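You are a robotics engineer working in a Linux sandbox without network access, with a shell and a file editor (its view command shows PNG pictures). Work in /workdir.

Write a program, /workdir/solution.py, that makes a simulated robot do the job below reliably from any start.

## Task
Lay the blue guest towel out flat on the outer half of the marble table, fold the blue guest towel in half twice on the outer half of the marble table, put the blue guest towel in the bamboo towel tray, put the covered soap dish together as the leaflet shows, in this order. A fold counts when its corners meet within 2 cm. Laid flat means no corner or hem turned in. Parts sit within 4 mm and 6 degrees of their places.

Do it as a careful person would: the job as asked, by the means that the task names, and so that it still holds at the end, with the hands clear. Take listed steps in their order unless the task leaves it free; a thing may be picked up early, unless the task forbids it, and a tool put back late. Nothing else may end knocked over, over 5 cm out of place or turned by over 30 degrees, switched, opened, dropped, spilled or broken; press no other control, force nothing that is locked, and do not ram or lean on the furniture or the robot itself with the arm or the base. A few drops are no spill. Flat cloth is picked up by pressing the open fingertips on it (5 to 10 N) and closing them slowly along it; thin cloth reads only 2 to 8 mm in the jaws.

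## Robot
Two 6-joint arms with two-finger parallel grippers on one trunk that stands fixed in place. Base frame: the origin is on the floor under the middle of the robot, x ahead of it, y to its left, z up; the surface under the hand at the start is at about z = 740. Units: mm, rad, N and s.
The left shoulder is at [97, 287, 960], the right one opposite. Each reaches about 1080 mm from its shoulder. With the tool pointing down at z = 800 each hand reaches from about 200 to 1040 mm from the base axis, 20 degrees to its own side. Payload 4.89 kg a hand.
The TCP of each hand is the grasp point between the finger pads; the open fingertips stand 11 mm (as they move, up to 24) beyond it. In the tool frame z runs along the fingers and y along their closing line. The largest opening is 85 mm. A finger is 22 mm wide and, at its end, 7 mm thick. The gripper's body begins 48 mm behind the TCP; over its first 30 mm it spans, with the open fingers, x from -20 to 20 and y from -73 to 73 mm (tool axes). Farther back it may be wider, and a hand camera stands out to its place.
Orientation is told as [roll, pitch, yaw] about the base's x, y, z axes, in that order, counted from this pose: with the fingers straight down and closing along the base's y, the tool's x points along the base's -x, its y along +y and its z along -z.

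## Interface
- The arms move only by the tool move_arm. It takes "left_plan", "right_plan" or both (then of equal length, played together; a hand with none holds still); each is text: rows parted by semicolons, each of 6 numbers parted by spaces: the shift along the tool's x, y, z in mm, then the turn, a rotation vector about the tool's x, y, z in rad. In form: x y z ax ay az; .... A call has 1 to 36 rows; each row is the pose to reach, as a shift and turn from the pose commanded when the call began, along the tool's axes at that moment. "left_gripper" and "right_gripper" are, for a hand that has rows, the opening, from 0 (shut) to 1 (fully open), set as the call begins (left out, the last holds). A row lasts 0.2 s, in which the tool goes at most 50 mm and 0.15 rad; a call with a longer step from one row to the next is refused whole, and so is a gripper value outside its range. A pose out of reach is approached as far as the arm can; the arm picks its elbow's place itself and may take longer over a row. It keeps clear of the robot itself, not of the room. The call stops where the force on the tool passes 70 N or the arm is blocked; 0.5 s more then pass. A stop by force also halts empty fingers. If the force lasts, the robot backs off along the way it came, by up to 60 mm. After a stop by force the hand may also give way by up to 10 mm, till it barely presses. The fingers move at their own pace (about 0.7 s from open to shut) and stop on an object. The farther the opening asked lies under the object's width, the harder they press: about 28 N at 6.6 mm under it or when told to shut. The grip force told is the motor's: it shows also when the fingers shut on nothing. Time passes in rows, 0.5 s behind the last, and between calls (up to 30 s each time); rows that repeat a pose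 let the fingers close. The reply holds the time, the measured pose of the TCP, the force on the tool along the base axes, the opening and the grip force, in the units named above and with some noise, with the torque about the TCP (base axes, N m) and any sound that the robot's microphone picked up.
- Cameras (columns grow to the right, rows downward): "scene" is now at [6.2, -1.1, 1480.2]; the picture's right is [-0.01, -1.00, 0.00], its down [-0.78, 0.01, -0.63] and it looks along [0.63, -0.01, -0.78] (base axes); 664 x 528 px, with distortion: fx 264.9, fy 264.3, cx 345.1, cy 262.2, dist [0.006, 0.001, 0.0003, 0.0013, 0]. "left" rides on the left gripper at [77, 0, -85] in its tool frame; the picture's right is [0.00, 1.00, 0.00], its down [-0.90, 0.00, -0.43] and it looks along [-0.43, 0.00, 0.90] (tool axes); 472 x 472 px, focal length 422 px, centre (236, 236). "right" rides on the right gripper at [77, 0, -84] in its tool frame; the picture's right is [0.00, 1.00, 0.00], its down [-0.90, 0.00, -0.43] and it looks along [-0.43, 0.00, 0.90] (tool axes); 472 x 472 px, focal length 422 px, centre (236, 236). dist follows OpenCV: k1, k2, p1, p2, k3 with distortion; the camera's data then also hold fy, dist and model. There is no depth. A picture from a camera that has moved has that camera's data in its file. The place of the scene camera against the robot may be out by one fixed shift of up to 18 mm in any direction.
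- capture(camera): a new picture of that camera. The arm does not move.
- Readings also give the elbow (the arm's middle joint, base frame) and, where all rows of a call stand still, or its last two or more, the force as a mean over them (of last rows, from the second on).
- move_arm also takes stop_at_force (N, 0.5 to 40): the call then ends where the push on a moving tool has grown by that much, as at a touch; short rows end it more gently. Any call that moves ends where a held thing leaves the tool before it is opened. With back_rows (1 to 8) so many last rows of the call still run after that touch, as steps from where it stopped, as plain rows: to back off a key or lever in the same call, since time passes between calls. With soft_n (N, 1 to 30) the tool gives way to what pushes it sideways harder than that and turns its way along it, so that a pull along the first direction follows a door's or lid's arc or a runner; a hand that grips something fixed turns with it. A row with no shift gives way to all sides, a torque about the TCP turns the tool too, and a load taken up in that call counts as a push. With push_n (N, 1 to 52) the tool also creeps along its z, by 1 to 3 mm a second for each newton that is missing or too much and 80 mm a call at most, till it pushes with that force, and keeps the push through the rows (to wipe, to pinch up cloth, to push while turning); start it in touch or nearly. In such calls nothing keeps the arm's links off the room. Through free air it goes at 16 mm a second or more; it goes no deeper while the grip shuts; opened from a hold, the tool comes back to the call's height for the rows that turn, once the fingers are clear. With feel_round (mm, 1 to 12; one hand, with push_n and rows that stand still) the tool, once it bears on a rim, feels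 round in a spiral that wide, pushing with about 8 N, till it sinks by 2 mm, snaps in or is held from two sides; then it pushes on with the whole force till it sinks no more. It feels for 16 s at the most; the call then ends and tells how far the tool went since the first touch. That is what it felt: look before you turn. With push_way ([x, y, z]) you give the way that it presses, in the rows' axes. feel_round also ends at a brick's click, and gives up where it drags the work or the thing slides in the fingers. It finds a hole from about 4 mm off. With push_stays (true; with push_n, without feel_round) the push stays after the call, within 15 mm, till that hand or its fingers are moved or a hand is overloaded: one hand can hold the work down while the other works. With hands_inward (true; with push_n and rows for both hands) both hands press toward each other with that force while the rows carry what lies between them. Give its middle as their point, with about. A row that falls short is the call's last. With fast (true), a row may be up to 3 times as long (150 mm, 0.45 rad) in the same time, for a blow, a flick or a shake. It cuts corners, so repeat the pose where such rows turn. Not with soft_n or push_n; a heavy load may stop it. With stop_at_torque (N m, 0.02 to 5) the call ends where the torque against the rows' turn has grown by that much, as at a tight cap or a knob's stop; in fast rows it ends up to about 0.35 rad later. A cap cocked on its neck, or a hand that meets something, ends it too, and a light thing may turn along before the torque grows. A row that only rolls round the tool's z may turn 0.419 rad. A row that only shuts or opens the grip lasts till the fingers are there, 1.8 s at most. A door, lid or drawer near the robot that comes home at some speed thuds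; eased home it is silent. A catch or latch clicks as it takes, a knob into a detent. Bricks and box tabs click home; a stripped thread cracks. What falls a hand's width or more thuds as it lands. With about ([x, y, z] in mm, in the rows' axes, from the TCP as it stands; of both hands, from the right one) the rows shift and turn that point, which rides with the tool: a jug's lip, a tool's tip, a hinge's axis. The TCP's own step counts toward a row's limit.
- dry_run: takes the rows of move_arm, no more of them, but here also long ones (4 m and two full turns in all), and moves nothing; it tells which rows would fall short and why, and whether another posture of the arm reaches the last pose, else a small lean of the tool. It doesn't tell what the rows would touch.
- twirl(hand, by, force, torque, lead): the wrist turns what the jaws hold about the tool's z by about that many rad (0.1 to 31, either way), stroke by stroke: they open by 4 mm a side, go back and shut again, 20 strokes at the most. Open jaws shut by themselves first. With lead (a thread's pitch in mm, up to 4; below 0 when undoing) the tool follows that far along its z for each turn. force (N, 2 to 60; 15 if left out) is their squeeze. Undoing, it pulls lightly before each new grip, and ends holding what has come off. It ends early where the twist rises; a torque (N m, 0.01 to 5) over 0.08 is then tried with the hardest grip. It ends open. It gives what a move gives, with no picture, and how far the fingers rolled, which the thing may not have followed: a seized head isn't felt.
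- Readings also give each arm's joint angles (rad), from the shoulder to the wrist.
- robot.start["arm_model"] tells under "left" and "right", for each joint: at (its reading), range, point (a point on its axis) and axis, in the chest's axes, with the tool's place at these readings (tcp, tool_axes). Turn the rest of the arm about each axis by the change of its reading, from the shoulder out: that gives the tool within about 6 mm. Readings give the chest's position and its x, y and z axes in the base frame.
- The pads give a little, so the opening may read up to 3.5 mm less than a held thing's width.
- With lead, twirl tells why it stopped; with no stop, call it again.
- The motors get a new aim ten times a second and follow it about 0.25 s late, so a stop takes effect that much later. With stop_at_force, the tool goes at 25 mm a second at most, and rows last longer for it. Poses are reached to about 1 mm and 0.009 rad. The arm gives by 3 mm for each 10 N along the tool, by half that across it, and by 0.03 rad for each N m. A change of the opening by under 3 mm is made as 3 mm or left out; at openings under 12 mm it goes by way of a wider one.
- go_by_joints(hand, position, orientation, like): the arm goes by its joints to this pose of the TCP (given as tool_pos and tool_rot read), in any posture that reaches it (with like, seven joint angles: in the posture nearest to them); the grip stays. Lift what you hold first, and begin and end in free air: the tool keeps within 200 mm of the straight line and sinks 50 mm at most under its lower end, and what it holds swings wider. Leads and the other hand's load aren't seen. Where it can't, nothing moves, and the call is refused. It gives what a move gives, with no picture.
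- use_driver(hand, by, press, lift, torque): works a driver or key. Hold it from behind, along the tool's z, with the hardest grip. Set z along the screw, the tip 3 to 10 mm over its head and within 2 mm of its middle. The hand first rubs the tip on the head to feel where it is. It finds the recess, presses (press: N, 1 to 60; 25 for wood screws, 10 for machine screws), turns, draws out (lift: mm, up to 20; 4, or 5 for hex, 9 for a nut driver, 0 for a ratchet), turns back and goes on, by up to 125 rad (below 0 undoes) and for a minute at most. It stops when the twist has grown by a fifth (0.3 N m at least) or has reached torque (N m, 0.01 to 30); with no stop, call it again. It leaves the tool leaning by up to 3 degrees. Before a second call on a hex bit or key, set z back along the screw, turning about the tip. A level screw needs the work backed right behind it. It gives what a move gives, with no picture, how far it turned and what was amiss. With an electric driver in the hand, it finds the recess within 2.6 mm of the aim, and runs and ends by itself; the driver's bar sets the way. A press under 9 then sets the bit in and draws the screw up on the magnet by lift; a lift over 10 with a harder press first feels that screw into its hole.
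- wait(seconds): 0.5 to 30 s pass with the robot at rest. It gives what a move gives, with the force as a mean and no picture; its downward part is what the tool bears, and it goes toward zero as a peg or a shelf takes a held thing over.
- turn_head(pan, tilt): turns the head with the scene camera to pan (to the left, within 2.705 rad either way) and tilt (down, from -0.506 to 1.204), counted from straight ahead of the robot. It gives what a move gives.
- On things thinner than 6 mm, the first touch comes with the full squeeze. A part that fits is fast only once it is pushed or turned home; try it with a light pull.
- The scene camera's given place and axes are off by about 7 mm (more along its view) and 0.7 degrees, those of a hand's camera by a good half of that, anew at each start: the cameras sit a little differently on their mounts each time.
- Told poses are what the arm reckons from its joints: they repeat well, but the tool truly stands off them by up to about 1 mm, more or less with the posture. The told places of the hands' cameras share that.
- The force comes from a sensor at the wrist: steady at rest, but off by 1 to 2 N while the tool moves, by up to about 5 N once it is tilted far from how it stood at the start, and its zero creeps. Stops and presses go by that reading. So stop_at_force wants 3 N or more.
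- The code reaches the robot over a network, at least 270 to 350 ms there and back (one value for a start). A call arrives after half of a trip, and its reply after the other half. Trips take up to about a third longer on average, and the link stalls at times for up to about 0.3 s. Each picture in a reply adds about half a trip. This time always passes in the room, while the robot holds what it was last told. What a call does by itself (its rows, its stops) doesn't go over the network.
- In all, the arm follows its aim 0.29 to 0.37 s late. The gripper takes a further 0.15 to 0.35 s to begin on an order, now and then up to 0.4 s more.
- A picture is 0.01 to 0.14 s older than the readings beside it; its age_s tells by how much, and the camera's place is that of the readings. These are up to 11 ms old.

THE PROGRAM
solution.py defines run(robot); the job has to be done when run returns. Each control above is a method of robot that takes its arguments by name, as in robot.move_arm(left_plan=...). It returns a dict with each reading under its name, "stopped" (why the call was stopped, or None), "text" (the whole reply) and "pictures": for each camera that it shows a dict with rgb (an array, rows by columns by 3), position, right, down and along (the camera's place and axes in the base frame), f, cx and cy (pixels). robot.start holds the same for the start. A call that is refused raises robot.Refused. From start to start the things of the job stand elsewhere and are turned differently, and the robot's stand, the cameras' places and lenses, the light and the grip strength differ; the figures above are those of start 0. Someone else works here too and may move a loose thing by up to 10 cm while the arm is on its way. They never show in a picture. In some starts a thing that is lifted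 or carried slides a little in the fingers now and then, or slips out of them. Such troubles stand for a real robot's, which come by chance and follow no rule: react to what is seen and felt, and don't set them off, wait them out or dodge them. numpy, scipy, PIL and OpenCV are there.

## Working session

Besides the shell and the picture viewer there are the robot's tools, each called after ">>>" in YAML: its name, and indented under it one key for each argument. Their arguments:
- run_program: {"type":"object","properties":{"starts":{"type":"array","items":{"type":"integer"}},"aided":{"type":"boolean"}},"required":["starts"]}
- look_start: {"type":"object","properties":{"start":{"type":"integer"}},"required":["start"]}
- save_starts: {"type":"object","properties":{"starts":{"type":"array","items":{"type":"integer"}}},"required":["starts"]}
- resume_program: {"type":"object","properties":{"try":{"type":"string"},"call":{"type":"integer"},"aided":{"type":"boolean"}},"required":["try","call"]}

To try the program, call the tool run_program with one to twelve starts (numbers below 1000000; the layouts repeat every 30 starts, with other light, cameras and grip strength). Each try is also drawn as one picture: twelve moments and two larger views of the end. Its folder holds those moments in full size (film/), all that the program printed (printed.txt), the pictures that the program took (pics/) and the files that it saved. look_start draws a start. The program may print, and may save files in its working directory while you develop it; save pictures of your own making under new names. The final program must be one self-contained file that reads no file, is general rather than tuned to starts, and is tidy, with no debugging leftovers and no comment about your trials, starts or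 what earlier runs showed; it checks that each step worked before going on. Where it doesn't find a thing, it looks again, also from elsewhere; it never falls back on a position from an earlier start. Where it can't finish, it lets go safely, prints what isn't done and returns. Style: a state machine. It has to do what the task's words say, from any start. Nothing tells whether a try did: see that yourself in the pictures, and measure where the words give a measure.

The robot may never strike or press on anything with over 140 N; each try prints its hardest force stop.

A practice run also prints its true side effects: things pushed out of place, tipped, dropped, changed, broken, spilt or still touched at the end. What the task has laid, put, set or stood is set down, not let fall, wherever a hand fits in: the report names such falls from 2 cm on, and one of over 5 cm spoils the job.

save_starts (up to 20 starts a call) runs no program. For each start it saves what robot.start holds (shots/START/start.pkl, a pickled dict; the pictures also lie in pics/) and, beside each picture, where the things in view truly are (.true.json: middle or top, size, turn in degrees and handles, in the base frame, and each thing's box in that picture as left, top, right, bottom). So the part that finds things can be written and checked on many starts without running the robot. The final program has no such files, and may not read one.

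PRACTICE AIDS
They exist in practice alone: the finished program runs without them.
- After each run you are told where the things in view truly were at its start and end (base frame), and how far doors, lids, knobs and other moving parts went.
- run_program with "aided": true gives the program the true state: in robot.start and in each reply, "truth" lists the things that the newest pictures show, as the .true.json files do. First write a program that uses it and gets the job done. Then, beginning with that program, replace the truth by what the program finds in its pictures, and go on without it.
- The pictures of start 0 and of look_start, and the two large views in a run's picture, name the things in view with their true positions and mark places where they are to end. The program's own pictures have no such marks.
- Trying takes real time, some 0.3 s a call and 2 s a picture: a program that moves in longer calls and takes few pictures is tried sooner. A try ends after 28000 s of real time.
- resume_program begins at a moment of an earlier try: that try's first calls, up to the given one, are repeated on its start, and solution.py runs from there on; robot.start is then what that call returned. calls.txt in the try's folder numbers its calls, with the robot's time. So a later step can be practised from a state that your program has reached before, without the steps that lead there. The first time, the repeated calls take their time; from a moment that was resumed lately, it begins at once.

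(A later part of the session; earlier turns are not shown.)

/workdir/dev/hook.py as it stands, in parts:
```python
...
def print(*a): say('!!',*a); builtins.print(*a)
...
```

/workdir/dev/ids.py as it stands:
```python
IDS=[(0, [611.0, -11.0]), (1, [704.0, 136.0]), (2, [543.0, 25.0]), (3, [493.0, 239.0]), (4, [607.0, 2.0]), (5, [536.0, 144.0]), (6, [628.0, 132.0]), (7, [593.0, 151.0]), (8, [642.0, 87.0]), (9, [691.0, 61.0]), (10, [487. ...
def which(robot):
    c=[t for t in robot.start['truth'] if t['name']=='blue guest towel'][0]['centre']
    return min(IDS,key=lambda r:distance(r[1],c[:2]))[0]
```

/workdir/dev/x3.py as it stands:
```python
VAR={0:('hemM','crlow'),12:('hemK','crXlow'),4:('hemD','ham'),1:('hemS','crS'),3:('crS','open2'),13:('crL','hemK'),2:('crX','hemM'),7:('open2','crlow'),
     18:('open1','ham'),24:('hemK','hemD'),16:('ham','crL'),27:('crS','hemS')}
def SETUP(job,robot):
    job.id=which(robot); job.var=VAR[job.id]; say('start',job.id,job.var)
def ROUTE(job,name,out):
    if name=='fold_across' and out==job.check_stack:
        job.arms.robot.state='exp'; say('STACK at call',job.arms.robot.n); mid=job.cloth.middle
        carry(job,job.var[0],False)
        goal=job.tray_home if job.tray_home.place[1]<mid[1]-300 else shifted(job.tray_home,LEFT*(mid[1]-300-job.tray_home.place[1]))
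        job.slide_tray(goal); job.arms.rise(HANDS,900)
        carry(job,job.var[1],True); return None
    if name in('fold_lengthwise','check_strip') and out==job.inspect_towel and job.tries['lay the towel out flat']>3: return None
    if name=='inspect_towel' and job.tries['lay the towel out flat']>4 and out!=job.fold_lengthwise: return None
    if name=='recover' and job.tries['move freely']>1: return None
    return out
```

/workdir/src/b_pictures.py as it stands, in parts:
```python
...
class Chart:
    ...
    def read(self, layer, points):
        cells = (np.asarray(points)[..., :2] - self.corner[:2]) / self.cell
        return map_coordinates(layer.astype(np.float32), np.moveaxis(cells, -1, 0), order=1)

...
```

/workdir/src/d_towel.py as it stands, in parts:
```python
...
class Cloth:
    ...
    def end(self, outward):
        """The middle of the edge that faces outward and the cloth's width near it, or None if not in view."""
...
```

```bash
cd /workdir; for s in 1 3 27 0; do echo == $s; grep -B5 -A1 -m2 "!! Int" runs/013_start$s/log.txt | cut -c1-150; done; for s in 12 16 13 2; do echo == $s; grep -A24 "^fold_across" runs/013_start$s/log.txt | grep "NOTE\|towel\|RESULT" | cut -c1-120; done
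```

```text
== 1
   65 121.3  9 r [488.8 350.5 793.7] F[0 0 1] w8.4  
    NOTE end [array([488.8, 350.5, 769.8])]
   66 123.7  1 r [488.8 350.3 792.8] F[0 0 0] w50.1  
   67 125.6  4 r [489.7 362.2 837.7] F[ 0  0 -1] w50.1  
   68 127.5  6 r [573.7 262.4 972.8] F[0 0 0] w84.9  
!! Interrupted: the right hand fell short
recover (call 68)
--
   76 141.0  3 l [603.3 354.8 766.1] F[0 0 4] w52.5 | r [594.3 178.6 772.3] F[0 0 7] w52.5 push_n 
   77 147.3  2 l [603.3 353.  769.1] F[-1 -3  7] w6.3 | r [594.  179.7 775.8] F[1 2 7] w7.5 push_n 
   78 151.2 15 l [ 563.4  253.8 1172. ] F[ 0 -2 -1] w5.7 | r [ 558.3   85.1 1171.5] F[-1  2  0] w4.8  
   79 152.7 14 l [ 563.5  258.5 1172.3] F[ 0 -1 -1] w5.7 | r [ 558.2   81.8 1171.6] F[0 0 0] w4.8 stop_at_force stopped in row 3 (left hand): the forc
   80 158.3 35 l [ 697.6  230.7 1119.2] F[-1  0  0] w5.7 | r [ 523.5  222.2 1116.3] F[0 0 0] w4.5  
!! Interrupted: the left hand fell short
recover (call 80)
== 3
    NOTE right S0 [331.4 393.5 749.8] 250.5 36.8 24.8
   62 122.9  8 r [350.7 308.7 863.5] F[ 0 -1  0] w13.2  
      towel [[332, 306, 870], [336, 307, 858], [330, 386, 743], [337, 386, 753]] 0.26
    NOTE right S1 [330.1 391.4 749.8] 165.2
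   64 124.8  9 r [350.4 315.5 854.8] F[ 0 -1  0] w13.2  
!! Interrupted: the right hand fell short
recover (call 64)
--
   80 148.7  3 l [456.7 368.8 766.8] F[0 0 6] w52.8 | r [459.7 191.  771.9] F[ 0 -1  7] w53.1 push_n 
   81 151.7  2 l [456.7 367.5 770.1] F[ 0 -7  6] w3.6 | r [459.  193.3 777.1] F[-2  5  8] w12.5 push_n 
   82 155.7 15 l [ 411.2  274.8 1170.8] F[ 2 -6 -1] w2.6 | r [ 417.1  108.8 1173. ] F[-1  5  0] w6.9  
   83 157.1 14 l [ 412.2  276.5 1170.6] F[ 1 -4  0] w2.6 | r [ 417.3  107.4 1173.3] F[0 4 0] w6.9 stop_at_force stopped in row 3 (right hand): the for
   84 160.9 35 l [ 547.9  392.2 1174.3] F[1 1 0] w2.6 | r [ 381.7  383.5 1166.6] F[ 0 -2  0] w5.6  stopped in row 15 (left hand): the arm was blocked 
!! Interrupted: stopped in row 15 (left hand): the arm was blocked (arm near the other arm); the commanded pose is now the measured one
recover (call 84)
== 27
   87 170.4  1 r [ 515.9 -268.5  778.9] F[0 0 0] w29.9  
   88 171.9  3 r [ 515.6 -268.6  823.1] F[0 0 0] w29.9  
   89 173.3  2 r [ 515.6 -268.6  900.2] F[ 0  0 -1] w29.9  
CARRY hemS True L 237 W 155
   90 177.5 19 r [434.4 326.6 910.7] F[0 0 0] w56.1  
!! Interrupted: the right hand fell short
recover (call 90)
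--
   98 191.0  3 l [521.3 362.3 769.4] F[-1  0  6] w52.4 | r [501.7 155.4 772.2] F[-1  0  6] w52.4 push_n 
   99 194.2  2 l [520.6 360.8 769.6] F[-1 -3  7] w4.1 | r [501.5 157.8 776.4] F[0 7 7] w8.5 push_n 
  100 197.9 14 l [ 474.7  267.9 1171.3] F[  0 -19  -1] w4.1 | r [ 450.5   76.6 1171.3] F[-1 19 -1] w8.5  
  101 199.3 11 l [ 474.6  265.6 1171.1] F[  0 -10  -1] w4.1 | r [ 450.4   77.3 1172.8] F[-1 11 -1] w8.2 stop_at_force stopped in row 2 (left hand): th
  102 203.8 35 l [ 604.3  306.7 1163.8] F[-1  0  0] w4.1 | r [ 423.6  307.9 1157.2] F[0 0 0] w7.1  
!! Interrupted: the left hand fell short
recover (call 102)
== 0
      towel [[419, 191, 743], [416, 178, 754], [559, 16, 743], [422, 172, 743]] 0.24
RESULT pinched [-137  156    0] [-140  175    0] [-143  162   11] base [559  16 743] spread 224
   97 191.0  4 r [480.1 -26.5 809. ] F[0 1 0] w8.8  
      towel [[418, 176, 743], [416, 163, 754], [561, 3, 743], [422, 157, 743]] 0.23
   99 197.8 27 r [ 526.5 -496.   799.9] F[-5  2 27] w9.7  
!! Interrupted: the right hand fell short
recover (call 99)
  100 199.1  1 r [ 527.6 -496.2  797.9] F[-8  4 65] w9.7  
  101 202.2  1 r [ 528.5 -496.5  801.4] F[0 0 1] w35.3  
  102 203.8  3 r [ 526.1 -504.7  817.8] F[0 0 0] w35.3  
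!! Interrupted: the right hand fell short
recover (call 102)
== 12
      towel [[436, 106, 903], [447, 111, 893], [430, 286, 743], [431, 285, 758]] 0.29
    NOTE right S0 [429.3 290.2 749.8] 251.8 34.8 22.8
      towel [[428, 205, 864], [439, 209, 853], [430, 286, 743], [431, 285, 758]] 0.27
    NOTE right S1 [428.5 288.2 749.8] 163.0
    NOTE end [array([449.3, 265.2, 769.1])]
      towel [[427, 315, 754], [426, 296, 765], [435, 298, 743], [435, 299, 749]] 0.28
RESULT F2 [0 1 6] [-8 17 11] [-9 -2 22] base [435 298 743] spread 19
== 16
      towel [[440, 110, 901], [441, 114, 881], [420, 279, 743], [420, 282, 753]] 0.29
    NOTE right S0 [420.  287.8 749.8] 251.8 33.7 21.7
      towel [[434, 208, 860], [435, 211, 841], [420, 279, 743], [420, 282, 753]] 0.25
    NOTE right S1 [420.1 284.2 749.8] 167.4
    NOTE end [array([440.6, 263.1, 770.1])]
      towel [[418, 319, 744], [430, 300, 764], [420, 280, 743], [419, 283, 748]] 0.26
RESULT F2 [-1  3  5] [-2 39  1] [10 20 21] base [420 280 743] spread 39
== 13
      towel [[430, 179, 902], [431, 182, 876], [424, 348, 743], [421, 353, 751]] 0.28
    NOTE right S0 [421.2 352.6 749.8] 250.0 35.3 23.3
      towel [[428, 272, 863], [430, 273, 837], [424, 348, 743], [421, 353, 751]] 0.25
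    NOTE right S1 [421.  353.2 749.8] 168.4
    NOTE end [array([440.9, 329.7, 769.4])]
      towel [[421, 380, 746], [426, 366, 760], [425, 352, 743], [422, 357, 748]] 0.27
RESULT F2 [-3  5  5] [-4 28  3] [ 1 14 17] base [425 352 743] spread 28
== 2
      towel [[432, 64, 905], [431, 68, 881], [409, 237, 743], [408, 239, 757]] 0.29
    NOTE right S0 [408.  244.6 749.8] 251.5 36.0 24.0
      towel [[421, 163, 865], [421, 165, 841], [409, 237, 743], [408, 240, 757]] 0.26
    NOTE right S1 [407.1 245.8 749.8] 164.4
    NOTE end [array([430.9, 223.1, 769.7])]
      towel [[405, 273, 760], [408, 259, 766], [409, 244, 743], [406, 249, 749]] 0.27
RESULT F2 [-3  5  6] [-4 29 17] [-1 15 23] base [409 244 743] spread 29
```

```bash
cd /workdir; cat > dev/reg1.py <<'E'
import re,sys,numpy as np,glob
np.set_printoptions(precision=1,suppress=True,linewidth=200)
num=lambda s:[float(x) for x in re.findall(r'-?\d+\.?\d*',s)]
for f in sorted(glob.glob(f'/workdir/runs/{sys.argv[1]}_start*/log.txt')):
    T=open(f).read()
    if 'RESULT F1' not in T: continue
    seg=T[T.rfind('fold_lengthwise (',0,T.index('RESULT F1')):T.index('RESULT F1')+100].split('\n')
    g=lambda k:[l for l in seg if k in l]
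    c=np.array(num(g('NOTE corners')[0])).reshape(2,2,3); end=np.array(num(g('NOTE end')[0])).reshape(2,3); r=num(g('RESULT F1')[0])[1:13]; r=np.array(r).reshape(4,3)
    for k,h in enumerate(('left','right')):
        s0=num(g(h+' S0')[0])[1:]; s1=num(g(h+' S1')[0])[1:]; st=num(g(h+' strip')[0])
        L=np.linalg.norm(c[k,0]-c[k,1]); top=r[k]+r[2+k]
        print(f.split('start')[1][:-8].rjust(2),h[0],'L %.0f raw %.0f real %.0f  raw+L-298-real %5.1f | S1-S0 %.0f base-S1 %5.1f %5.1f | lat real %.1f | width %.0f err'%(L,s0[4],end[k,0]-top[0],s0[4]+L-298-end[k,0]+top[0],s1[0]-s0[0],r[2+k,0]-s1[0],r[2+k,1]-s1[1],(top[1]-end[k,1])*(1-2*k),st[-1]),r[k])
E
python3 dev/reg1.py 013 | sort -k2,2
```

```text
 0 l L 284 raw 23 real 18  raw+L-298-real  -9.4 | S1-S0 -1 base-S1  -3.9  -0.7 | lat real 12.5 | width 144 err [-4.  3.  8.]
 1 l L 288 raw 26 real 23  raw+L-298-real  -6.6 | S1-S0 -1 base-S1  -7.4   0.8 | lat real 21.4 | width 142 err [-1. 10.  7.]
 2 l L 287 raw 58 real 54  raw+L-298-real  -6.9 | S1-S0 -2 base-S1 -10.1  -2.2 | lat real 10.0 | width 142 err [ 1.  2. 21.]
 3 l L 286 raw 48 real 34  raw+L-298-real   2.5 | S1-S0 -0 base-S1  -5.4   1.5 | lat real 12.7 | width 144 err [ 7. -1. 14.]
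 4 l L 290 raw 18 real 18  raw+L-298-real  -8.3 | S1-S0 -2 base-S1  -8.9  -1.7 | lat real 14.5 | width 143 err [-2.  6.  9.]
 7 l L 282 raw 20 real 18  raw+L-298-real -14.2 | S1-S0 -0 base-S1  -5.1  -3.7 | lat real 12.2 | width 145 err [-5.  6.  8.]
12 l L 286 raw 46 real 31  raw+L-298-real   2.4 | S1-S0 0 base-S1   2.6   2.5 | lat real 10.2 | width 143 err [ 0. -1. 15.]
13 l L 292 raw 17 real 18  raw+L-298-real  -6.9 | S1-S0 -0 base-S1  -7.1  -3.7 | lat real 12.6 | width 145 err [-3.  6.  8.]
16 l L 284 raw 32 real 38  raw+L-298-real -19.4 | S1-S0 -1 base-S1 -17.5  -4.2 | lat real 10.9 | width 144 err [-1.  5. 10.]
18 l L 291 raw 41 real 27  raw+L-298-real   6.4 | S1-S0 1 base-S1  -0.5   1.9 | lat real 15.1 | width 143 err [ 1.  2. 12.]
24 l L 287 raw 48 real 40  raw+L-298-real  -2.3 | S1-S0 1 base-S1  -2.3  -3.8 | lat real 13.2 | width 146 err [-1.  7. 10.]
27 l L 287 raw 23 real 24  raw+L-298-real -11.5 | S1-S0 0 base-S1  -6.1  -2.1 | lat real 8.7 | width 143 err [-7.  0.  8.]
 0 r L 294 raw 44 real 44  raw+L-298-real  -3.3 | S1-S0 0 base-S1   0.2   1.0 | lat real 14.1 | width 149 err [-11.   4.  12.]
 1 r L 293 raw 44 real 42  raw+L-298-real  -3.0 | S1-S0 -0 base-S1   4.0   5.7 | lat real 2.4 | width 147 err [-14.  10.  12.]
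 2 r L 293 raw 50 real 45  raw+L-298-real   0.8 | S1-S0 1 base-S1   3.0   6.2 | lat real 9.6 | width 148 err [-9.  5. 11.]
 3 r L 295 raw 47 real 40  raw+L-298-real   3.3 | S1-S0 -0 base-S1   1.0   2.0 | lat real 6.1 | width 146 err [-5.  8. 13.]
 4 r L 293 raw 35 real 44  raw+L-298-real -14.4 | S1-S0 -0 base-S1   3.3   0.1 | lat real 11.3 | width 150 err [-25.   7.   6.]
 7 r L 294 raw 37 real 40  raw+L-298-real  -6.6 | S1-S0 0 base-S1  -3.1  -0.1 | lat real 16.6 | width 150 err [-12.   2.  11.]
12 r L 294 raw 46 real 43  raw+L-298-real  -0.2 | S1-S0 -0 base-S1  -1.2   4.8 | lat real 11.0 | width 148 err [-8.  4. 12.]
13 r L 293 raw 37 real 42  raw+L-298-real -10.5 | S1-S0 1 base-S1  -2.3   1.4 | lat real 13.7 | width 151 err [-15.   4.  11.]
16 r L 294 raw 45 real 42  raw+L-298-real  -1.6 | S1-S0 1 base-S1   5.1   0.7 | lat real 15.0 | width 148 err [-15.   3.  12.]
18 r L 293 raw 42 real 44  raw+L-298-real  -6.1 | S1-S0 1 base-S1  -1.4   0.3 | lat real 9.7 | width 150 err [-12.   7.  13.]
24 r L 293 raw 48 real 43  raw+L-298-real   0.0 | S1-S0 0 base-S1  -3.5   2.4 | lat real 12.4 | width 147 err [-4.  5.  4.]
27 r L 294 raw 43 real 41  raw+L-298-real  -2.3 | S1-S0 0 base-S1   1.0  -0.1 | lat real 16.5 | width 148 err [-10.   2.  12.]
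```

```bash
cd /workdir; ls; ls dev src runs; wc -l src/* dev/carry.py dev/x3.py dev/hook.py; cat dev/build.sh
```

```text
__pycache__
dev
pics
runs
shots
solution.py
src
start0
dev:
a.png
b.png
base0.py
base1.py
base2.py
build.sh
cam.py
carry.py
exp3.py
exp4.py
exp5.py
fing.py
fing2.py
fing3.py
fing4.py
hook.py
ids.py
lib.py
m0.png
m10.png
m20.png
mock.py
mock2.py
mont.py
reg1.py
show.py
t1.py
t10.py
t2.py
t3.py
t4.py
t5.py
t6.py
t7.py
t8.py
t9.py
v1.py
x1.py
x2.py
x3.py

runs:
003_start0
004_start0
005_start0
005_start12
005_start14
005_start25
006_start0
006_start1
006_start10
006_start11
006_start2
006_start3
006_start4
006_start5
006_start6
006_start7
006_start8
006_start9
007_start1
007_start10
007_start11
007_start13
007_start19
007_start21
007_start24
007_start25
007_start26
007_start3
007_start4
007_start8
008_start0
008_start10
008_start12
008_start14
008_start21
008_start4
009_start0
009_start10
009_start12
009_start14
009_start21
009_start4
010_start0
010_start10
010_start11
010_start19
010_start21
010_start25
011_start0
011_start1
011_start11
011_start12
011_start21
011_start25
011_start26
011_start29
011_start3
011_start4
011_start5
011_start8
012_start0
012_start1
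012_start12
012_start13
012_start16
012_start18
012_start2
012_start24
012_start27
012_start3
012_start4
012_start7
013_start0
013_start1
013_start12
013_start13
013_start16
013_start18
013_start2
013_start24
013_start27
013_start3
013_start4
013_start7

src:
a_geometry.py
b_pictures.py
c_things.py
d_towel.py
e_arms.py
f_job.py
  109 src/a_geometry.py
  290 src/b_pictures.py
   78 src/c_things.py
  139 src/d_towel.py
  187 src/e_arms.py
  641 src/f_job.py
   47 dev/carry.py
   15 dev/x3.py
   68 dev/hook.py
 1574 total
#!/bin/sh
cd /workdir
if [ "$1" = final ]; then cat src/?_*.py > solution.py; else cat src/?_*.py dev/hook.py dev/ids.py "$@" > solution.py; fi
python3 -m py_compile solution.py && wc -l solution.py
```

```bash
cd /workdir; cat src/f_job.py
```

```text
# ---------------------------------------------------------------- the job

STEPS = ('lay the towel out flat', 'fold the towel in half', 'fold the towel in half again',
         'put the towel in the tray', 'put the soap dish together')

ROOM = 570.0                # free length of table that laying the towel out takes
EDGE_MARGIN = 22.0          # between the table's front edge and the towel

Fold = namedtuple('Fold', 'length opening bite inset held slack height aside')
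FIRST_FOLD = Fold(298.0, 44.0, 36.0, 18.0, 33.0, 12.0, 16.0, {'left': 8.0, 'right': -1.0})
SECOND_FOLD = Fold(448.0, 60.0, 50.0, 28.0, 50.0, 12.0, 29.0, {'right': 6.0})
Flap = namedtuple('Flap', 'corner target outward')
STOWING = dict(opening=70.0, depth=52.0, run=75.0, tilt=0.1)

Part = namedtuple('Part', 'name shape seat closing width depth tolerance')
PARTS = (
    Part('drain grid', GRID, level((0, 0, 5)), 1, 56.0, 6.5, 3.2),
    Part('first soap', SOAP, level((23.5, 0, 27), np.pi / 2), 0, 46.0, 16.0, 2.0),
    Part('second soap', SOAP, level((-23.5, 0, 27), np.pi / 2), 0, 46.0, 16.0, 2.0),
    Part('cover', COVER, level((0, 0, 6)), 0, 22.0, 16.0, 3.2),
)


def grasp_on(part):
    """The tool's pose in the axes of the part that it holds."""
    axes = downward(0.0 if part.closing else np.pi / 2)
    return Pose(UP * (part.shape.size[2] - part.depth + fingertip(part.width)), axes)


def turned_for(part, pose, yaw):
    """Of the part's two equal poses, half a turn apart, the one held with the tool's yaw nearer to yaw."""
    tool = compose(pose, grasp_on(part))
    return pose if -tool.axes[:, 0] @ turn(yaw * UP)[:, 0] >= 0 else compose(pose, level(np.zeros(3), np.pi))


def misplacement(shape, pose, seat):
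    """How far a part is off its seat: sideways, in height, in yaw and in tilt."""
    offset = shape.middle(pose) - shape.middle(seat)
    yaw = wrap(heading(pose.axes[:, 0]) - heading(seat.axes[:, 0]), np.pi)
    return distance(offset[:2], 0), abs(offset[2]), abs(yaw), tilt_of(pose)


def choose_corners(tips, middle, front, avoid):
    """Two free corners on one edge of the towel, the left hand's first."""
    pairs = []
    for index, one in enumerate(tips):
        for other in tips[:index]:
            left, right = sorted((one, other), key=lambda tip: -tip.place @ (0.6, 1, 0))
            span = at(left.place - right.place, 0)
            outward = np.cross(unit(span), UP)
            aside = (left.place - middle) @ outward
            if not 170 < distance(span, 0) < TOWEL_LENGTH + 25:
                continue
            cost = sum(tip.clutter + 0.0003 * (tip.place[0] - front)
                       + 0.15 * any(distance(tip.place[:2], place[:2]) < 70 for place in avoid) for tip in (left, right))
            cost += 0.2 * (abs(aside) < 35) + 0.2 * (aside < 0 and distance(span, 0) > TOWEL_WIDTH + 25)
            pairs.append((cost, {'left': left, 'right': right}))
    return min(pairs, key=lambda pair: pair[0])[1] if pairs else None


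class Job:
    """The state machine. Each state is a method that returns the next one."""

    def __init__(self, robot):
        self.arms = Arms(robot)
        self.done = 0
        self.tries = {}
        self.front = self.middle_y = self.limit = None
        self.tray = self.tray_home = self.board = self.dish = self.origin = None
        self.cloth = self.tips = self.ends = self.places = None
        self.last_held = []
        self.loose = {}
        self.seated = 0
        self.resume = self.survey

    def run(self):
        state = self.survey
        try:
            while state:
                try:
                    state = state()
                except Interrupted as stop:
                    print('Interrupted:', stop)
                    state = self.recover
        except Trouble as trouble:
            print('Giving up:', trouble)
            self.leave()
        for step in STEPS[self.done:]:
            print('Not done:', step)

    def attempt(self, what, limit):
        self.tries[what] = self.tries.get(what, 0) + 1
        if self.tries[what] > limit:
            raise Trouble('could not ' + what)

    # ------------------------------------------------------------ finding things

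    def overlook(self, places):
        """Pictures of the whole depth of the table's outer half, for each hand from above its y."""
        return self.arms.look_from({hand: Pose(np.array([self.front + 85, y, 1250]), downward())
                                    for hand, y in places.items()})

    def search(self, name, hand, y, find):
        for shift in (0, 110, -60, 220):
            found = find(self.overlook({hand: y + SIDE[hand] * shift}))
            if found:
                return found
        raise Trouble('cannot find the ' + name)

    def search_tray(self, y):
        self.tray = self.search('tray', 'right', y, lambda views: find_tray(views, self.front))

    def survey(self):
        self.attempt('find the table and the towel', 4)
        shift = np.array([(0, 0, 0), (120, 0, 0), (-60, -150, 0), (60, 150, 0)][self.tries['find the table and the towel'] - 1])
        views = self.arms.look_from({hand: Pose(shift + (400, 120 + 210 * SIDE[hand], 1250), downward()) for hand in HANDS})
        self.front = find_front_edge(views)
        if self.front is None:
            return self.survey
        self.cloth = find_cloth(views, (self.front + 200, 120 + shift[1]), TABLE_Z + 20, (380, 900), 2.0)
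        return self.find_surroundings if self.cloth else self.survey

    def find_surroundings(self):
        y = self.cloth.middle[1]
        views = self.overlook({'left': y + 320, 'right': y - 300})
        self.tray = find_tray(views[1:], self.front)
        if not self.tray:
            self.search_tray(y - 300)
        self.tray_home = self.tray
        self.board = find_board(views[:1], self.front)
        if not self.board:
            self.board = self.search('soap board', 'left', y + 320, lambda more: find_board(more, self.front))
            views = self.overlook({'left': self.board.place[1]})
        things = [(BOARD, self.board)] + [(shape, pose) for shape in (SOAP, GRID)
                                          for pose in spot(shape, views[:1], self.front, self.board)
                                          if pose.place[0] < self.front + 380]
        self.limit = min(to_base(pose, shape.vertices)[:, 1].min() for shape, pose in things)
        self.middle_y = self.limit - 45 - TOWEL_LENGTH / 2
        return self.make_room

    # ------------------------------------------------------------ the tray

    def slide_tray(self, goal):
        """Take the tray by its right wall and slide it to the goal. Returns whether it was found to be there."""
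        arms = self.arms
        wall = Pose(np.array([3 - TRAY.size[0] / 2, 0, 38]), downward(-np.pi / 2))
        arms.rise(['right'], 900)
        view, = arms.look_from({'right': viewpoint(self.tray.place - 40 * LEFT, 400, downward())})
        tray, share = TRAY.fit([view], self.tray, STANDING, (10, 5, 2))
        if share < 0.55:
            self.search_tray(self.tray.place[1])
            return False
        self.tray = tray
        if distance(tray.place, goal.place) < 12:
            return True
        grasp = compose(tray, wall)
        arms.move(Leg({'right': shifted(grasp, 60 * UP)}), Leg({'right': grasp}, 25), grip={'right': 30})
        arms.stay(['right'], opening=0)
        if 3 < arms.opening('right') < 12:
            arms.move(Leg({'right': compose(goal, wall)}, 25))
            self.tray = goal
        arms.release(['right'], 30)
        return False

    def make_room(self):
        """Slide the tray aside for the time that the towel needs the table."""
        self.resume = self.make_room
        self.attempt('slide the tray aside', 5)
        excess = to_base(self.tray_home, TRAY.vertices)[:, 1].max() - (self.limit - ROOM)
        goal = shifted(self.tray_home, -max(excess, 0) * LEFT)
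        return self.inspect_towel if self.slide_tray(goal) else self.make_room

    def return_tray(self):
        self.resume = self.return_tray
        self.attempt('slide the tray back', 5)
        return self.find_dish if self.slide_tray(self.tray_home) else self.return_tray

    # ------------------------------------------------------------ laying the towel out

    def look_at_towel(self, middle):
        poses = {hand: viewpoint(at(middle, TABLE_Z) + 55 * SIDE[hand] * LEFT, 540, downward(0, 0.12, -0.2 * SIDE[hand]))
                 for hand in HANDS}
        self.arms.rise(HANDS, 880)
        farther = max(HANDS, key=lambda hand: -SIDE[hand] * (self.arms.aim[hand].place[1] - middle[1]))
        if abs(self.arms.aim['left'].place[1] - self.arms.aim['right'].place[1]) < 220:
            self.arms.move(Leg({farther: poses[farther]}), grip={farther: OPEN})
        return self.arms.look_from(poses)

    def inspect_towel(self):
        self.resume, self.done = self.inspect_towel, 0
        self.attempt('lay the towel out flat', 12)
        middle = np.array([self.front + 175, self.middle_y, TABLE_Z])
        for shift in (0, 120, -240):
            views = self.look_at_towel(middle + shift * LEFT)
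            self.cloth = find_cloth(views, middle, TABLE_Z + LAYER)
            if self.cloth:
                break
        else:
            raise Trouble('cannot find the towel')
        if not self.cloth.whole:
            views += self.look_at_towel(self.cloth.middle)
            self.cloth = find_cloth(views, self.cloth.middle, TABLE_Z + LAYER)
        on_table = self.cloth.outline[:, 0].min() > self.front
        if self.cloth.lies_flat() and on_table and self.cloth.lengthwise()[1] > 0.9:
            self.done = 1
            return self.fold_lengthwise
        self.tips = choose_corners(find_tips(views[-2:], self.cloth.middle), self.cloth.middle, self.front, self.last_held)
        return self.lay_out if self.tips else self.shake_out

    def lay_out(self):
        """Take two corners, lift and stretch the edge between them, and lay the towel down with a drag."""
        arms, tips = self.arms, self.tips
        span = at(tips['left'].place - tips['right'].place, 0)
        side = np.sign(np.cross(span, tips['left'].place - self.cloth.middle)[2]) or 1.0

        def plan(long_edge):
            way, across = (-side * AHEAD, LEFT) if long_edge else (side * LEFT, AHEAD)
            return way, across, {hand: unit(-way - SIDE[hand] * across) for hand in HANDS}

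        _, _, inward = plan(distance(span, 0) > TOWEL_WIDTH + 25)
        finger = {hand: -np.sign(inward[hand][1]) for hand in HANDS}

        def tool_axes(hand, toward_cloth):
            return downward(heading(finger[hand] * toward_cloth) + np.pi / 2)

        poses = {hand: reaching(hand, at(tip.place + 16 * tip.inward, TABLE_Z + 9), tool_axes(hand, tip.inward), 52)
                 for hand, tip in tips.items()}
        views = arms.look_from({hand: shifted(pose, 140 * UP) for hand, pose in poses.items()})
        for hand, view in zip(poses, views):
            near = find_cloth([view], tips[hand].place, tips[hand].place[2], (300, 300))
            if not near or all(distance(tip.place, tips[hand].place) > 25 for tip in near.tips()):
                return self.inspect_towel
        self.last_held = [tip.place for tip in tips.values()]
        if not arms.pinch(poses, 52):
            return self.inspect_towel

        centre = np.array([self.front + 115, self.middle_y + 30, TABLE_Z + 410])

        def hanging(direction, half, axes):
            return {hand: reaching(hand, centre + SIDE[hand] * half * direction, axes[hand]) for hand in HANDS}

        def held_span():
            return distance(arms.fingertips('left'), arms.fingertips('right'))

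        axes = {hand: tool_axes(hand, inward[hand]) for hand in HANDS}
        direction, half = unit(span), min(held_span() / 2, 190 if distance(span, 0) > TOWEL_WIDTH + 25 else 112)
        arms.move(Leg({hand: shifted(arms.aim[hand], 80 * UP) for hand in HANDS}, 30), Leg(hanging(direction, half, axes), 40))
        for widest in (150, 235):
            apart = {hand: shifted(arms.aim[hand], SIDE[hand] * (widest - held_span() / 2) * direction) for hand in HANDS}
            if widest > held_span() / 2 and arms.feel(Leg(apart, 5), 3):
                break
        half = min(held_span() / 2 - 2, 205)
        way, across, inward = plan(half > 152)
        axes = {hand: tool_axes(hand, inward[hand]) for hand in HANDS}
        swing = wrap(heading(across) - heading(direction))
        legs = [Leg(hanging(turn(angle * UP) @ direction, half, axes))
                for angle in np.linspace(0, swing, 1 + int(abs(swing) // 1.2), endpoint=False)[1:]]
        if half > 152:
            end, length, run = self.front + (EDGE_MARGIN + 265 if way[0] > 0 else EDGE_MARGIN + 35), 275, 50 if way[0] > 0 else 25
            end = np.array([end, self.middle_y, 0])
        else:
            end, length, run = self.limit - (69 if way[1] > 0 else 503), 425, 60
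            end = np.array([self.front + EDGE_MARGIN + TOWEL_WIDTH / 2 - 6, end, 0])
        ends = {hand: end + SIDE[hand] * half * across for hand in HANDS}
        arms.move(*legs, *dragging(ends, axes, way, length, run, TABLE_Z, 9, 36)[half > 152:])
        self.last_held = list(ends.values())
        arms.release(HANDS, 45)
        return self.inspect_towel

    def shake_out(self):
        """Lift the towel by one point and lay it down in a line, so that other corners come to show."""
        self.resume, self.done = self.inspect_towel, 0
        self.attempt('bring out the corners of the towel', 3)
        arms = self.arms
        arms.rise(HANDS, 900)
        self.park('left')
        tip = min(self.cloth.tips(), key=lambda tip: tip.clutter, default=Tip(self.cloth.middle, LEFT, 0))
        axes = closing_along(tip.inward, 0)
        grasp = reaching('right', at(tip.place + 16 * tip.inward, TABLE_Z + 12), axes, 52)
        arms.move(Leg({'right': shifted(grasp, 140 * UP)}))
        if arms.pinch({'right': grasp}, 52):
            end = np.array([self.front + 170, self.middle_y - 200, 0])
            legs = dragging({'right': end}, {'right': downward()}, -LEFT, 420, 20, TABLE_Z, 12, 40)
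            arms.move(Leg({'right': shifted(arms.aim['right'], 250 * UP)}), *legs)
            arms.release(['right'], 45)
        self.last_held = []
        return self.inspect_towel

    # ------------------------------------------------------------ folding

    def look_at_ends(self, places, along, away, z):
        """Each hand looks closely at its end of the towel. Returns what each sees of it."""
        views = self.arms.look_from({hand: viewpoint(at(places[hand], z) - 40 * SIDE[hand] * along, away,
                                                     downward(heading(-SIDE[hand] * along))) for hand in HANDS})
        return {hand: find_cloth([view], places[hand], z, (420, 320), 1.0) for hand, view in zip(HANDS, views)}

    def sight_target(self, hand, flap, way, z):
        """From the hand that holds a flap: the corner that it is to meet, and how far the fold is from that."""
< truncated lines 301-333 >
...an(axes[hand], -way, tilt))
                legs.append(Leg(poses, step))
            return legs

        arms.move(*stations((0.1, 0.25, 0, 12), (0.45, 0.6, 0, 24), (0.95, 0.9, 0.1, 24), (1.35, 0.83, 0.22, 20)), hold=1)
        for hand, flap in flaps.items():
            corner, reach = self.sight_target(hand, flap, way, z)
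            if reach:
                tips = arms.fingertips(hand)
                hanging = np.hypot((tips - corner) @ way + reach, tips[2] - TABLE_Z)
                held[hand] = float(np.clip(fold.length - fold.slack - reach - hanging, 8, fold.bite + 8))
                flaps[hand] = flap._replace(target=corner)
            self.note(hand, 'S0', corner, reach, reach and fold.length - reach - hanging, held[hand])
        arms.move(*stations((1.48, 0.76, 0.2, 18), (1.72, 0.5, 0.15, 18)), hold=1)
        for hand, flap in flaps.items():
            corner, reach = self.sight_target(hand, flap, way, z)
            if reach:
                flaps[hand] = flap._replace(target=corner)
            self.note(hand, 'S1', corner, reach)
        arms.move(*stations((1.9, 0.26, 0, 14), (2.0, 0, 0, 8)))
        self.note('end', [arms.fingertips(hand) for hand in flaps])
        arms.release(flaps, 50, aside=12 * way)
        return True

    def note(self, *words):
        pass

    def fold_lengthwise(self):
        """Fold the far hem onto the near one."""
        along, z = self.cloth.lengthwise(), TABLE_Z + LAYER
        way = np.cross(UP, along)
        places = {hand: self.cloth.box.place + SIDE[hand] * along * self.cloth.length / 2 for hand in HANDS}
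        flaps = {}
        for hand, cloth in self.look_at_ends(places, along, 390, z).items():
            outward = SIDE[hand] * along
            found = [cloth.corner(sign * way, outward, places[hand] + sign * way * TOWEL_WIDTH / 2) for sign in (-1, 1) if cloth]
            if not found or max(flaw for _, flaw in found) > 20:
                return self.inspect_towel
            flaps[hand] = Flap(found[0][0], found[1][0], outward)
        self.note('corners', [flap[:2] for flap in flaps.values()])
        if not self.fold_over(FIRST_FOLD, way, flaps, z):
            return self.inspect_towel
        self.places = {hand: flap.target - 95 * way for hand, flap in flaps.items()}
        return self.check_strip

    def check_strip(self):
        """Halves that miss each other make the strip wider than half the towel."""
        along, z = unit(self.places['left'] - self.places['right']), TABLE_Z + 1.5 * LAYER
        outward = np.cross(UP, along)
        self.ends = {}
        for hand, cloth in self.look_at_ends(self.places, along, 290, z).items():
            end = cloth and cloth.end(SIDE[hand] * along)
            if not end:
                return self.inspect_towel
            corner, flaw = cloth.corner(outward, SIDE[hand] * along, end.middle + outward * end.width / 2)
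            self.note(hand, 'strip', corner, flaw, end.width)
            if flaw > 30 or abs(end.width - TOWEL_WIDTH / 2) > 30:
                return self.inspect_towel
            self.ends[hand] = corner
        self.done = 2
        return self.fold_across

    def fold_across(self):
        """Fold the strip's right end onto its left one."""
        way = unit(self.ends['left'] - self.ends['right'])
        flap = Flap(self.ends['right'], self.ends['left'], np.cross(UP, way))
        self.park('left')
        if not self.fold_over(SECOND_FOLD, way, {'right': flap}, TABLE_Z + 1.5 * LAYER):
            return self.check_strip
        self.look_at_stack(flap.target - 135 * way - 75 * flap.outward, TABLE_Z)
        return self.check_stack

    def look_at_stack(self, middle, floor):
        for away in (340, 480):
            view, = self.arms.look_from({'right': viewpoint(at(middle, floor), away, downward(0, 0.2))})
            self.cloth = find_cloth([view], middle, floor + 2 * LAYER, (500, 560), 1.0)
            if self.cloth and self.cloth.whole:
                break
            middle = self.cloth.middle if self.cloth else middle

    def stack_is_neat(self):
        return bool(self.cloth and self.cloth.whole and abs(self.cloth.length - TOWEL_LENGTH / 2) < 30
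                    and abs(self.cloth.width - TOWEL_WIDTH / 2) < 30)

    def check_stack(self):
        if not self.stack_is_neat():
            return self.inspect_towel
        self.done = 3
        return self.stow

    def stow(self):
        """Take the stack by its fold and lay it into the tray."""
        self.attempt('put the towel in the tray', 4)
        arms, carry = self.arms, STOWING
        along = self.cloth.lengthwise()
        fold, hem = self.cloth.end(-along), self.cloth.end(along)
        if not (fold and hem):
            return self.inspect_towel
        axes = lean(closing_along(along, 0), -along, carry['tilt'])
        grasp = reaching('right', fold.middle + (carry['depth'] - carry['opening'] / 2) * along + 14 * UP, axes, carry['opening'])
        if not arms.pinch({'right': grasp}, carry['opening']):
            self.look_at_stack(self.cloth.middle, TABLE_Z)
            return self.check_stack
        hang = distance(fold.middle, hem.middle) - 0.6 * carry['depth']
        way, held = -self.tray.axes[:, 0], arms.aim['right']
        axes = closing_along(way, 0)
        legs = dragging({'right': self.tray.place + (hang - 112) * way}, {'right': axes}, way, hang, carry['run'], TRAY_FLOOR, 22, 22)
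        arms.move(Leg({'right': shifted(held, 20 * along + 60 * UP)}, 25),
                  Leg({'right': Pose(held.place + 70 * along + (hang + 40) * UP, axes)}, 35), *legs)
        arms.release(['right'], 45)
        self.look_at_stack(self.tray.place, TRAY_FLOOR)
        return self.check_tray

    def check_tray(self):
        if not self.stack_is_neat():
            raise Trouble('the towel came apart on its way to the tray')
        if (abs(to_own(self.tray, self.cloth.outline)[:, :2]) > TRAY.size[:2] / 2).any():
            return self.stow
        self.done = 4
        return self.return_tray

    # ------------------------------------------------------------ the soap dish

    def spot_parts(self, shapes, shift=0.0):
        self.arms.rise(['left'], 880)
        views = self.overlook({'left': self.board.place[1] + shift})
        for shape in shapes:
            self.loose[shape] = spot(shape, views, self.front, self.board)

    def find_dish(self):
        self.resume = self.find_dish
        self.attempt('find the soap dish', 6)
        self.park('right')
        self.spot_parts((DISH, GRID, SOAP, COVER), (0, 0, 60, -60)[self.tries['find the soap dish'] % 4 - 1])
        for guess in self.loose[DISH]:
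            if all(distance(guess.place, cover.place) > 60 for cover in self.loose[COVER][:1]):
                views = [self.arms.look_from({'left': viewpoint(guess.place + shift, 230, downward(0, 0.15, roll))})[0]
                         for shift, roll in ((15 * AHEAD, 0.25), (15 * AHEAD, 0))]
                dish, share = DISH.fit(views, guess, (10, 10, 1, 0.005, 0.005, 0.1))
                if share > 0.6:
                    self.dish = dish
                    return self.fetch_part
        return self.find_dish

    def seat_of(self, part):
        return compose(self.dish, part.seat)

    def examine(self, part, guess):
        """The part's pose from two close pictures, the second from straight over it; None if it is not there."""
        views, pose = [], turned_for(part, guess, 0)
        for offset in (np.array([25, 50, 95]), np.array([0, 0, 85])):
            tool = compose(level(pose.place, heading(pose.axes[:, 0])), grasp_on(part))
            views += self.arms.look_from({'left': shifted(tool, offset)})
            pose, share = part.shape.fit(views, pose, LYING, (9, 6, 4, 2, 1.5))
            if share < 0.45:
                return None
        return pose

    def fetch_part(self):
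        self.resume = self.look_for_part
        arms, part = self.arms, PARTS[self.seated]
        placed = [self.seat_of(other).place for other in PARTS[:self.seated] if other.shape is part.shape]
        guesses = [guess for guess in self.loose[part.shape] if all(distance(guess.place[:2], seat[:2]) > 22 for seat in placed)]
        pose = self.examine(part, guesses[0]) if guesses else None
        if not pose:
            return self.look_for_part
        self.attempt('seat the ' + part.name, 6)
        self.loose[part.shape] = guesses[1:]
        grasp = compose(pose, grasp_on(part))
        arms.move(Leg({'left': shifted(grasp, -35 * grasp.axes[:, 2])}, 30), grip={'left': part.width + 16})
        if arms.feel(Leg({'left': grasp}, 5), 6):
            arms.rise(['left'], grasp.place[2] + 60)
            return self.look_for_part
        arms.stay(['left'], opening=max(part.width - 10, 0))
        if abs(arms.opening('left') - part.width + 1) > 4:
            arms.release(['left'], part.width + 16)
            return self.look_for_part
        self.origin = grasp
        return self.place_part

    def look_for_part(self):
        part = PARTS[self.seated]
        what = 'find the ' + part.name
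        self.attempt(what, 7)
        self.spot_parts((GRID, SOAP, COVER), (0, 0, 60, -60)[self.tries[what] % 4 - 1])
        return self.fetch_part

    def carry(self, part, goal):
        """Bring the held part to the tool's goal, no higher than it takes to clear the other parts."""
        start = self.arms.aim['left']
        line = np.linspace(start.place, goal.place, 12)[:, :2]
        floor = self.dish.place[2] + (20, 27, 49, 49)[self.seated] + 12
        for shape, poses in self.loose.items():
            for pose in poses:
                room = np.linalg.norm(line - pose.place[:2], axis=1).min() - (part.shape.size[0] + shape.size[0]) * 0.6
                if room < 5 and shape is not DISH:
                    floor = max(floor, pose.place[2] + shape.size[2] + 14)
        z = max(floor + grasp_on(part).place[2], goal.place[2])
        self.arms.move(Leg({'left': Pose(at(start.place, z), start.axes)}, 20), Leg({'left': Pose(at(goal.place, z), goal.axes)}, 30),
                       Leg({'left': goal}, 20), hold=1)

    def set_down(self, goal):
        """Lower the held part till it bears. Returns how far above the goal the tool stopped."""
        self.arms.feel(Leg({'left': shifted(goal, -1.0 * UP)}, 2.2), 4)
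        return self.arms.tool('left').place[2] - goal.place[2]

    def put_back(self, part):
        self.carry(part, shifted(self.origin, 15 * UP))
        self.set_down(self.origin)
        self.arms.release(['left'], part.width + 16)

    def place_part(self):
        arms, part = self.arms, PARTS[self.seated]
        grasp = grasp_on(part)
        seat = turned_for(part, self.seat_of(part), heading(-arms.aim['left'].axes[:, 0]))
        self.carry(part, shifted(compose(seat, grasp), 26 * UP))
        view = arms.look('left')
        slack = (5, 0.3, 2, 0.02, 0.06, 0.01) if part.closing else (0.3, 5, 2, 0.06, 0.02, 0.05 if part.shape is COVER else 0.01)
        held, share = part.shape.fit([view], compose(view.tool, inverse(grasp)), slack)
        if share > 0.35:
            grasp = compose(inverse(held), view.tool)
        view.hide(held, part.shape.vertices * 1.03)
        self.hide_seated(view)
        dish, share = DISH.fit([view], self.dish, (1, 1, 0.1, 0.001, 0.001, 0.01), (4, 2, 1.5))
        if share < 0.15 or distance(dish.place, self.dish.place) > 3:
            self.put_back(part)
            return self.find_dish
        goal = compose(seat, grasp)
        arms.move(Leg({'left': shifted(goal, (8 if part.shape is SOAP else 19) * UP)}, 10))
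        gap = self.set_down(goal)
        if gap > 5 and part.shape is not SOAP:
            arms.stay(['left'], 2, push_n=8, feel_round=5)
            gap = arms.tool('left').place[2] - goal.place[2]
        if gap > 5:
            self.put_back(part)
            return self.find_dish
        arms.release(['left'], part.width + 10, 30)
        return self.check_part

    def hide_seated(self, view):
        for part in PARTS[:self.seated]:
            view.hide(self.seat_of(part), part.shape.vertices * 1.04)

    def check_part(self):
        arms, part = self.arms, PARTS[self.seated]
        seat, axes = self.seat_of(part), arms.aim['left'].axes
        away = 270 if part.shape is COVER else 215
        view, = arms.look_from({'left': viewpoint(DISH.middle(self.dish), away, downward(heading(-axes[:, 0]), 0))})
        pose, share = part.shape.fit([view], seat, (10, 10, 2, 0.05, 0.05, 0.2))
        if share < 0.45:
            return self.look_for_part
        view.hide(pose, part.shape.vertices * 1.03)
        self.hide_seated(view)
        dish, share = DISH.fit([view], self.dish, (3, 3, 0.1, 0.001, 0.001, 0.03), (4, 2, 1.5))
        if share > 0.6:
            self.dish = dish
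        aside, height, yaw, tilt = misplacement(part.shape, pose, self.seat_of(part))
        if aside > part.tolerance or height > 4 or yaw > 0.06 or tilt > 0.08:
            self.loose[part.shape].insert(0, pose)
            return self.fetch_part
        self.seated += 1
        if self.seated < len(PARTS):
            return self.fetch_part
        self.done = len(STEPS)
        return self.finish

    # ------------------------------------------------------------ ending and mishaps

    def parking(self, hand):
        return Pose(np.array([self.front + 70, self.middle_y + 480 * SIDE[hand], 1060]), downward(-0.6 * SIDE[hand]))

    def park(self, hand):
        self.arms.rise([hand], 900)
        self.arms.move(Leg({hand: self.parking(hand)}))

    def let_go(self):
        """Lower whatever the hands hold till it bears, open them and lift them clear."""
        arms = self.arms
        holding = [hand for hand in HANDS if arms.readings[hand + '_gripper_force'] > 10 and arms.opening(hand) > 1]
        if holding:
            low = {hand: shifted(arms.aim[hand], UP * min(TABLE_Z + 20 - arms.fingertips(hand)[2], 0)) for hand in holding}
            if max(arms.opening(hand) for hand in holding) < 15:
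                arms.play({hand: path[:36] for hand, path in arms.rows([Leg(low, 30)]).items()})
            else:
                arms.feel(Leg(low, 5), 4)
            arms.release(holding, min(max(arms.opening(hand) for hand in holding) + 25, OPEN))
        arms.rise(HANDS, 900)

    def recover(self):
        self.attempt('move freely', 10)
        self.let_go()
        return self.resume

    def finish(self):
        self.arms.rise(HANDS, 950)

    def leave(self):
        """Let go of everything and bring the tray back to its place."""
        try:
            self.let_go()
            if self.tray_home and distance(self.tray.place, self.tray_home.place) > 12:
                self.slide_tray(self.tray_home)
            self.finish()
        except (Interrupted, Trouble) as stop:
            print('Could not tidy up:', stop)


def run(robot):
    Job(robot).run()
```

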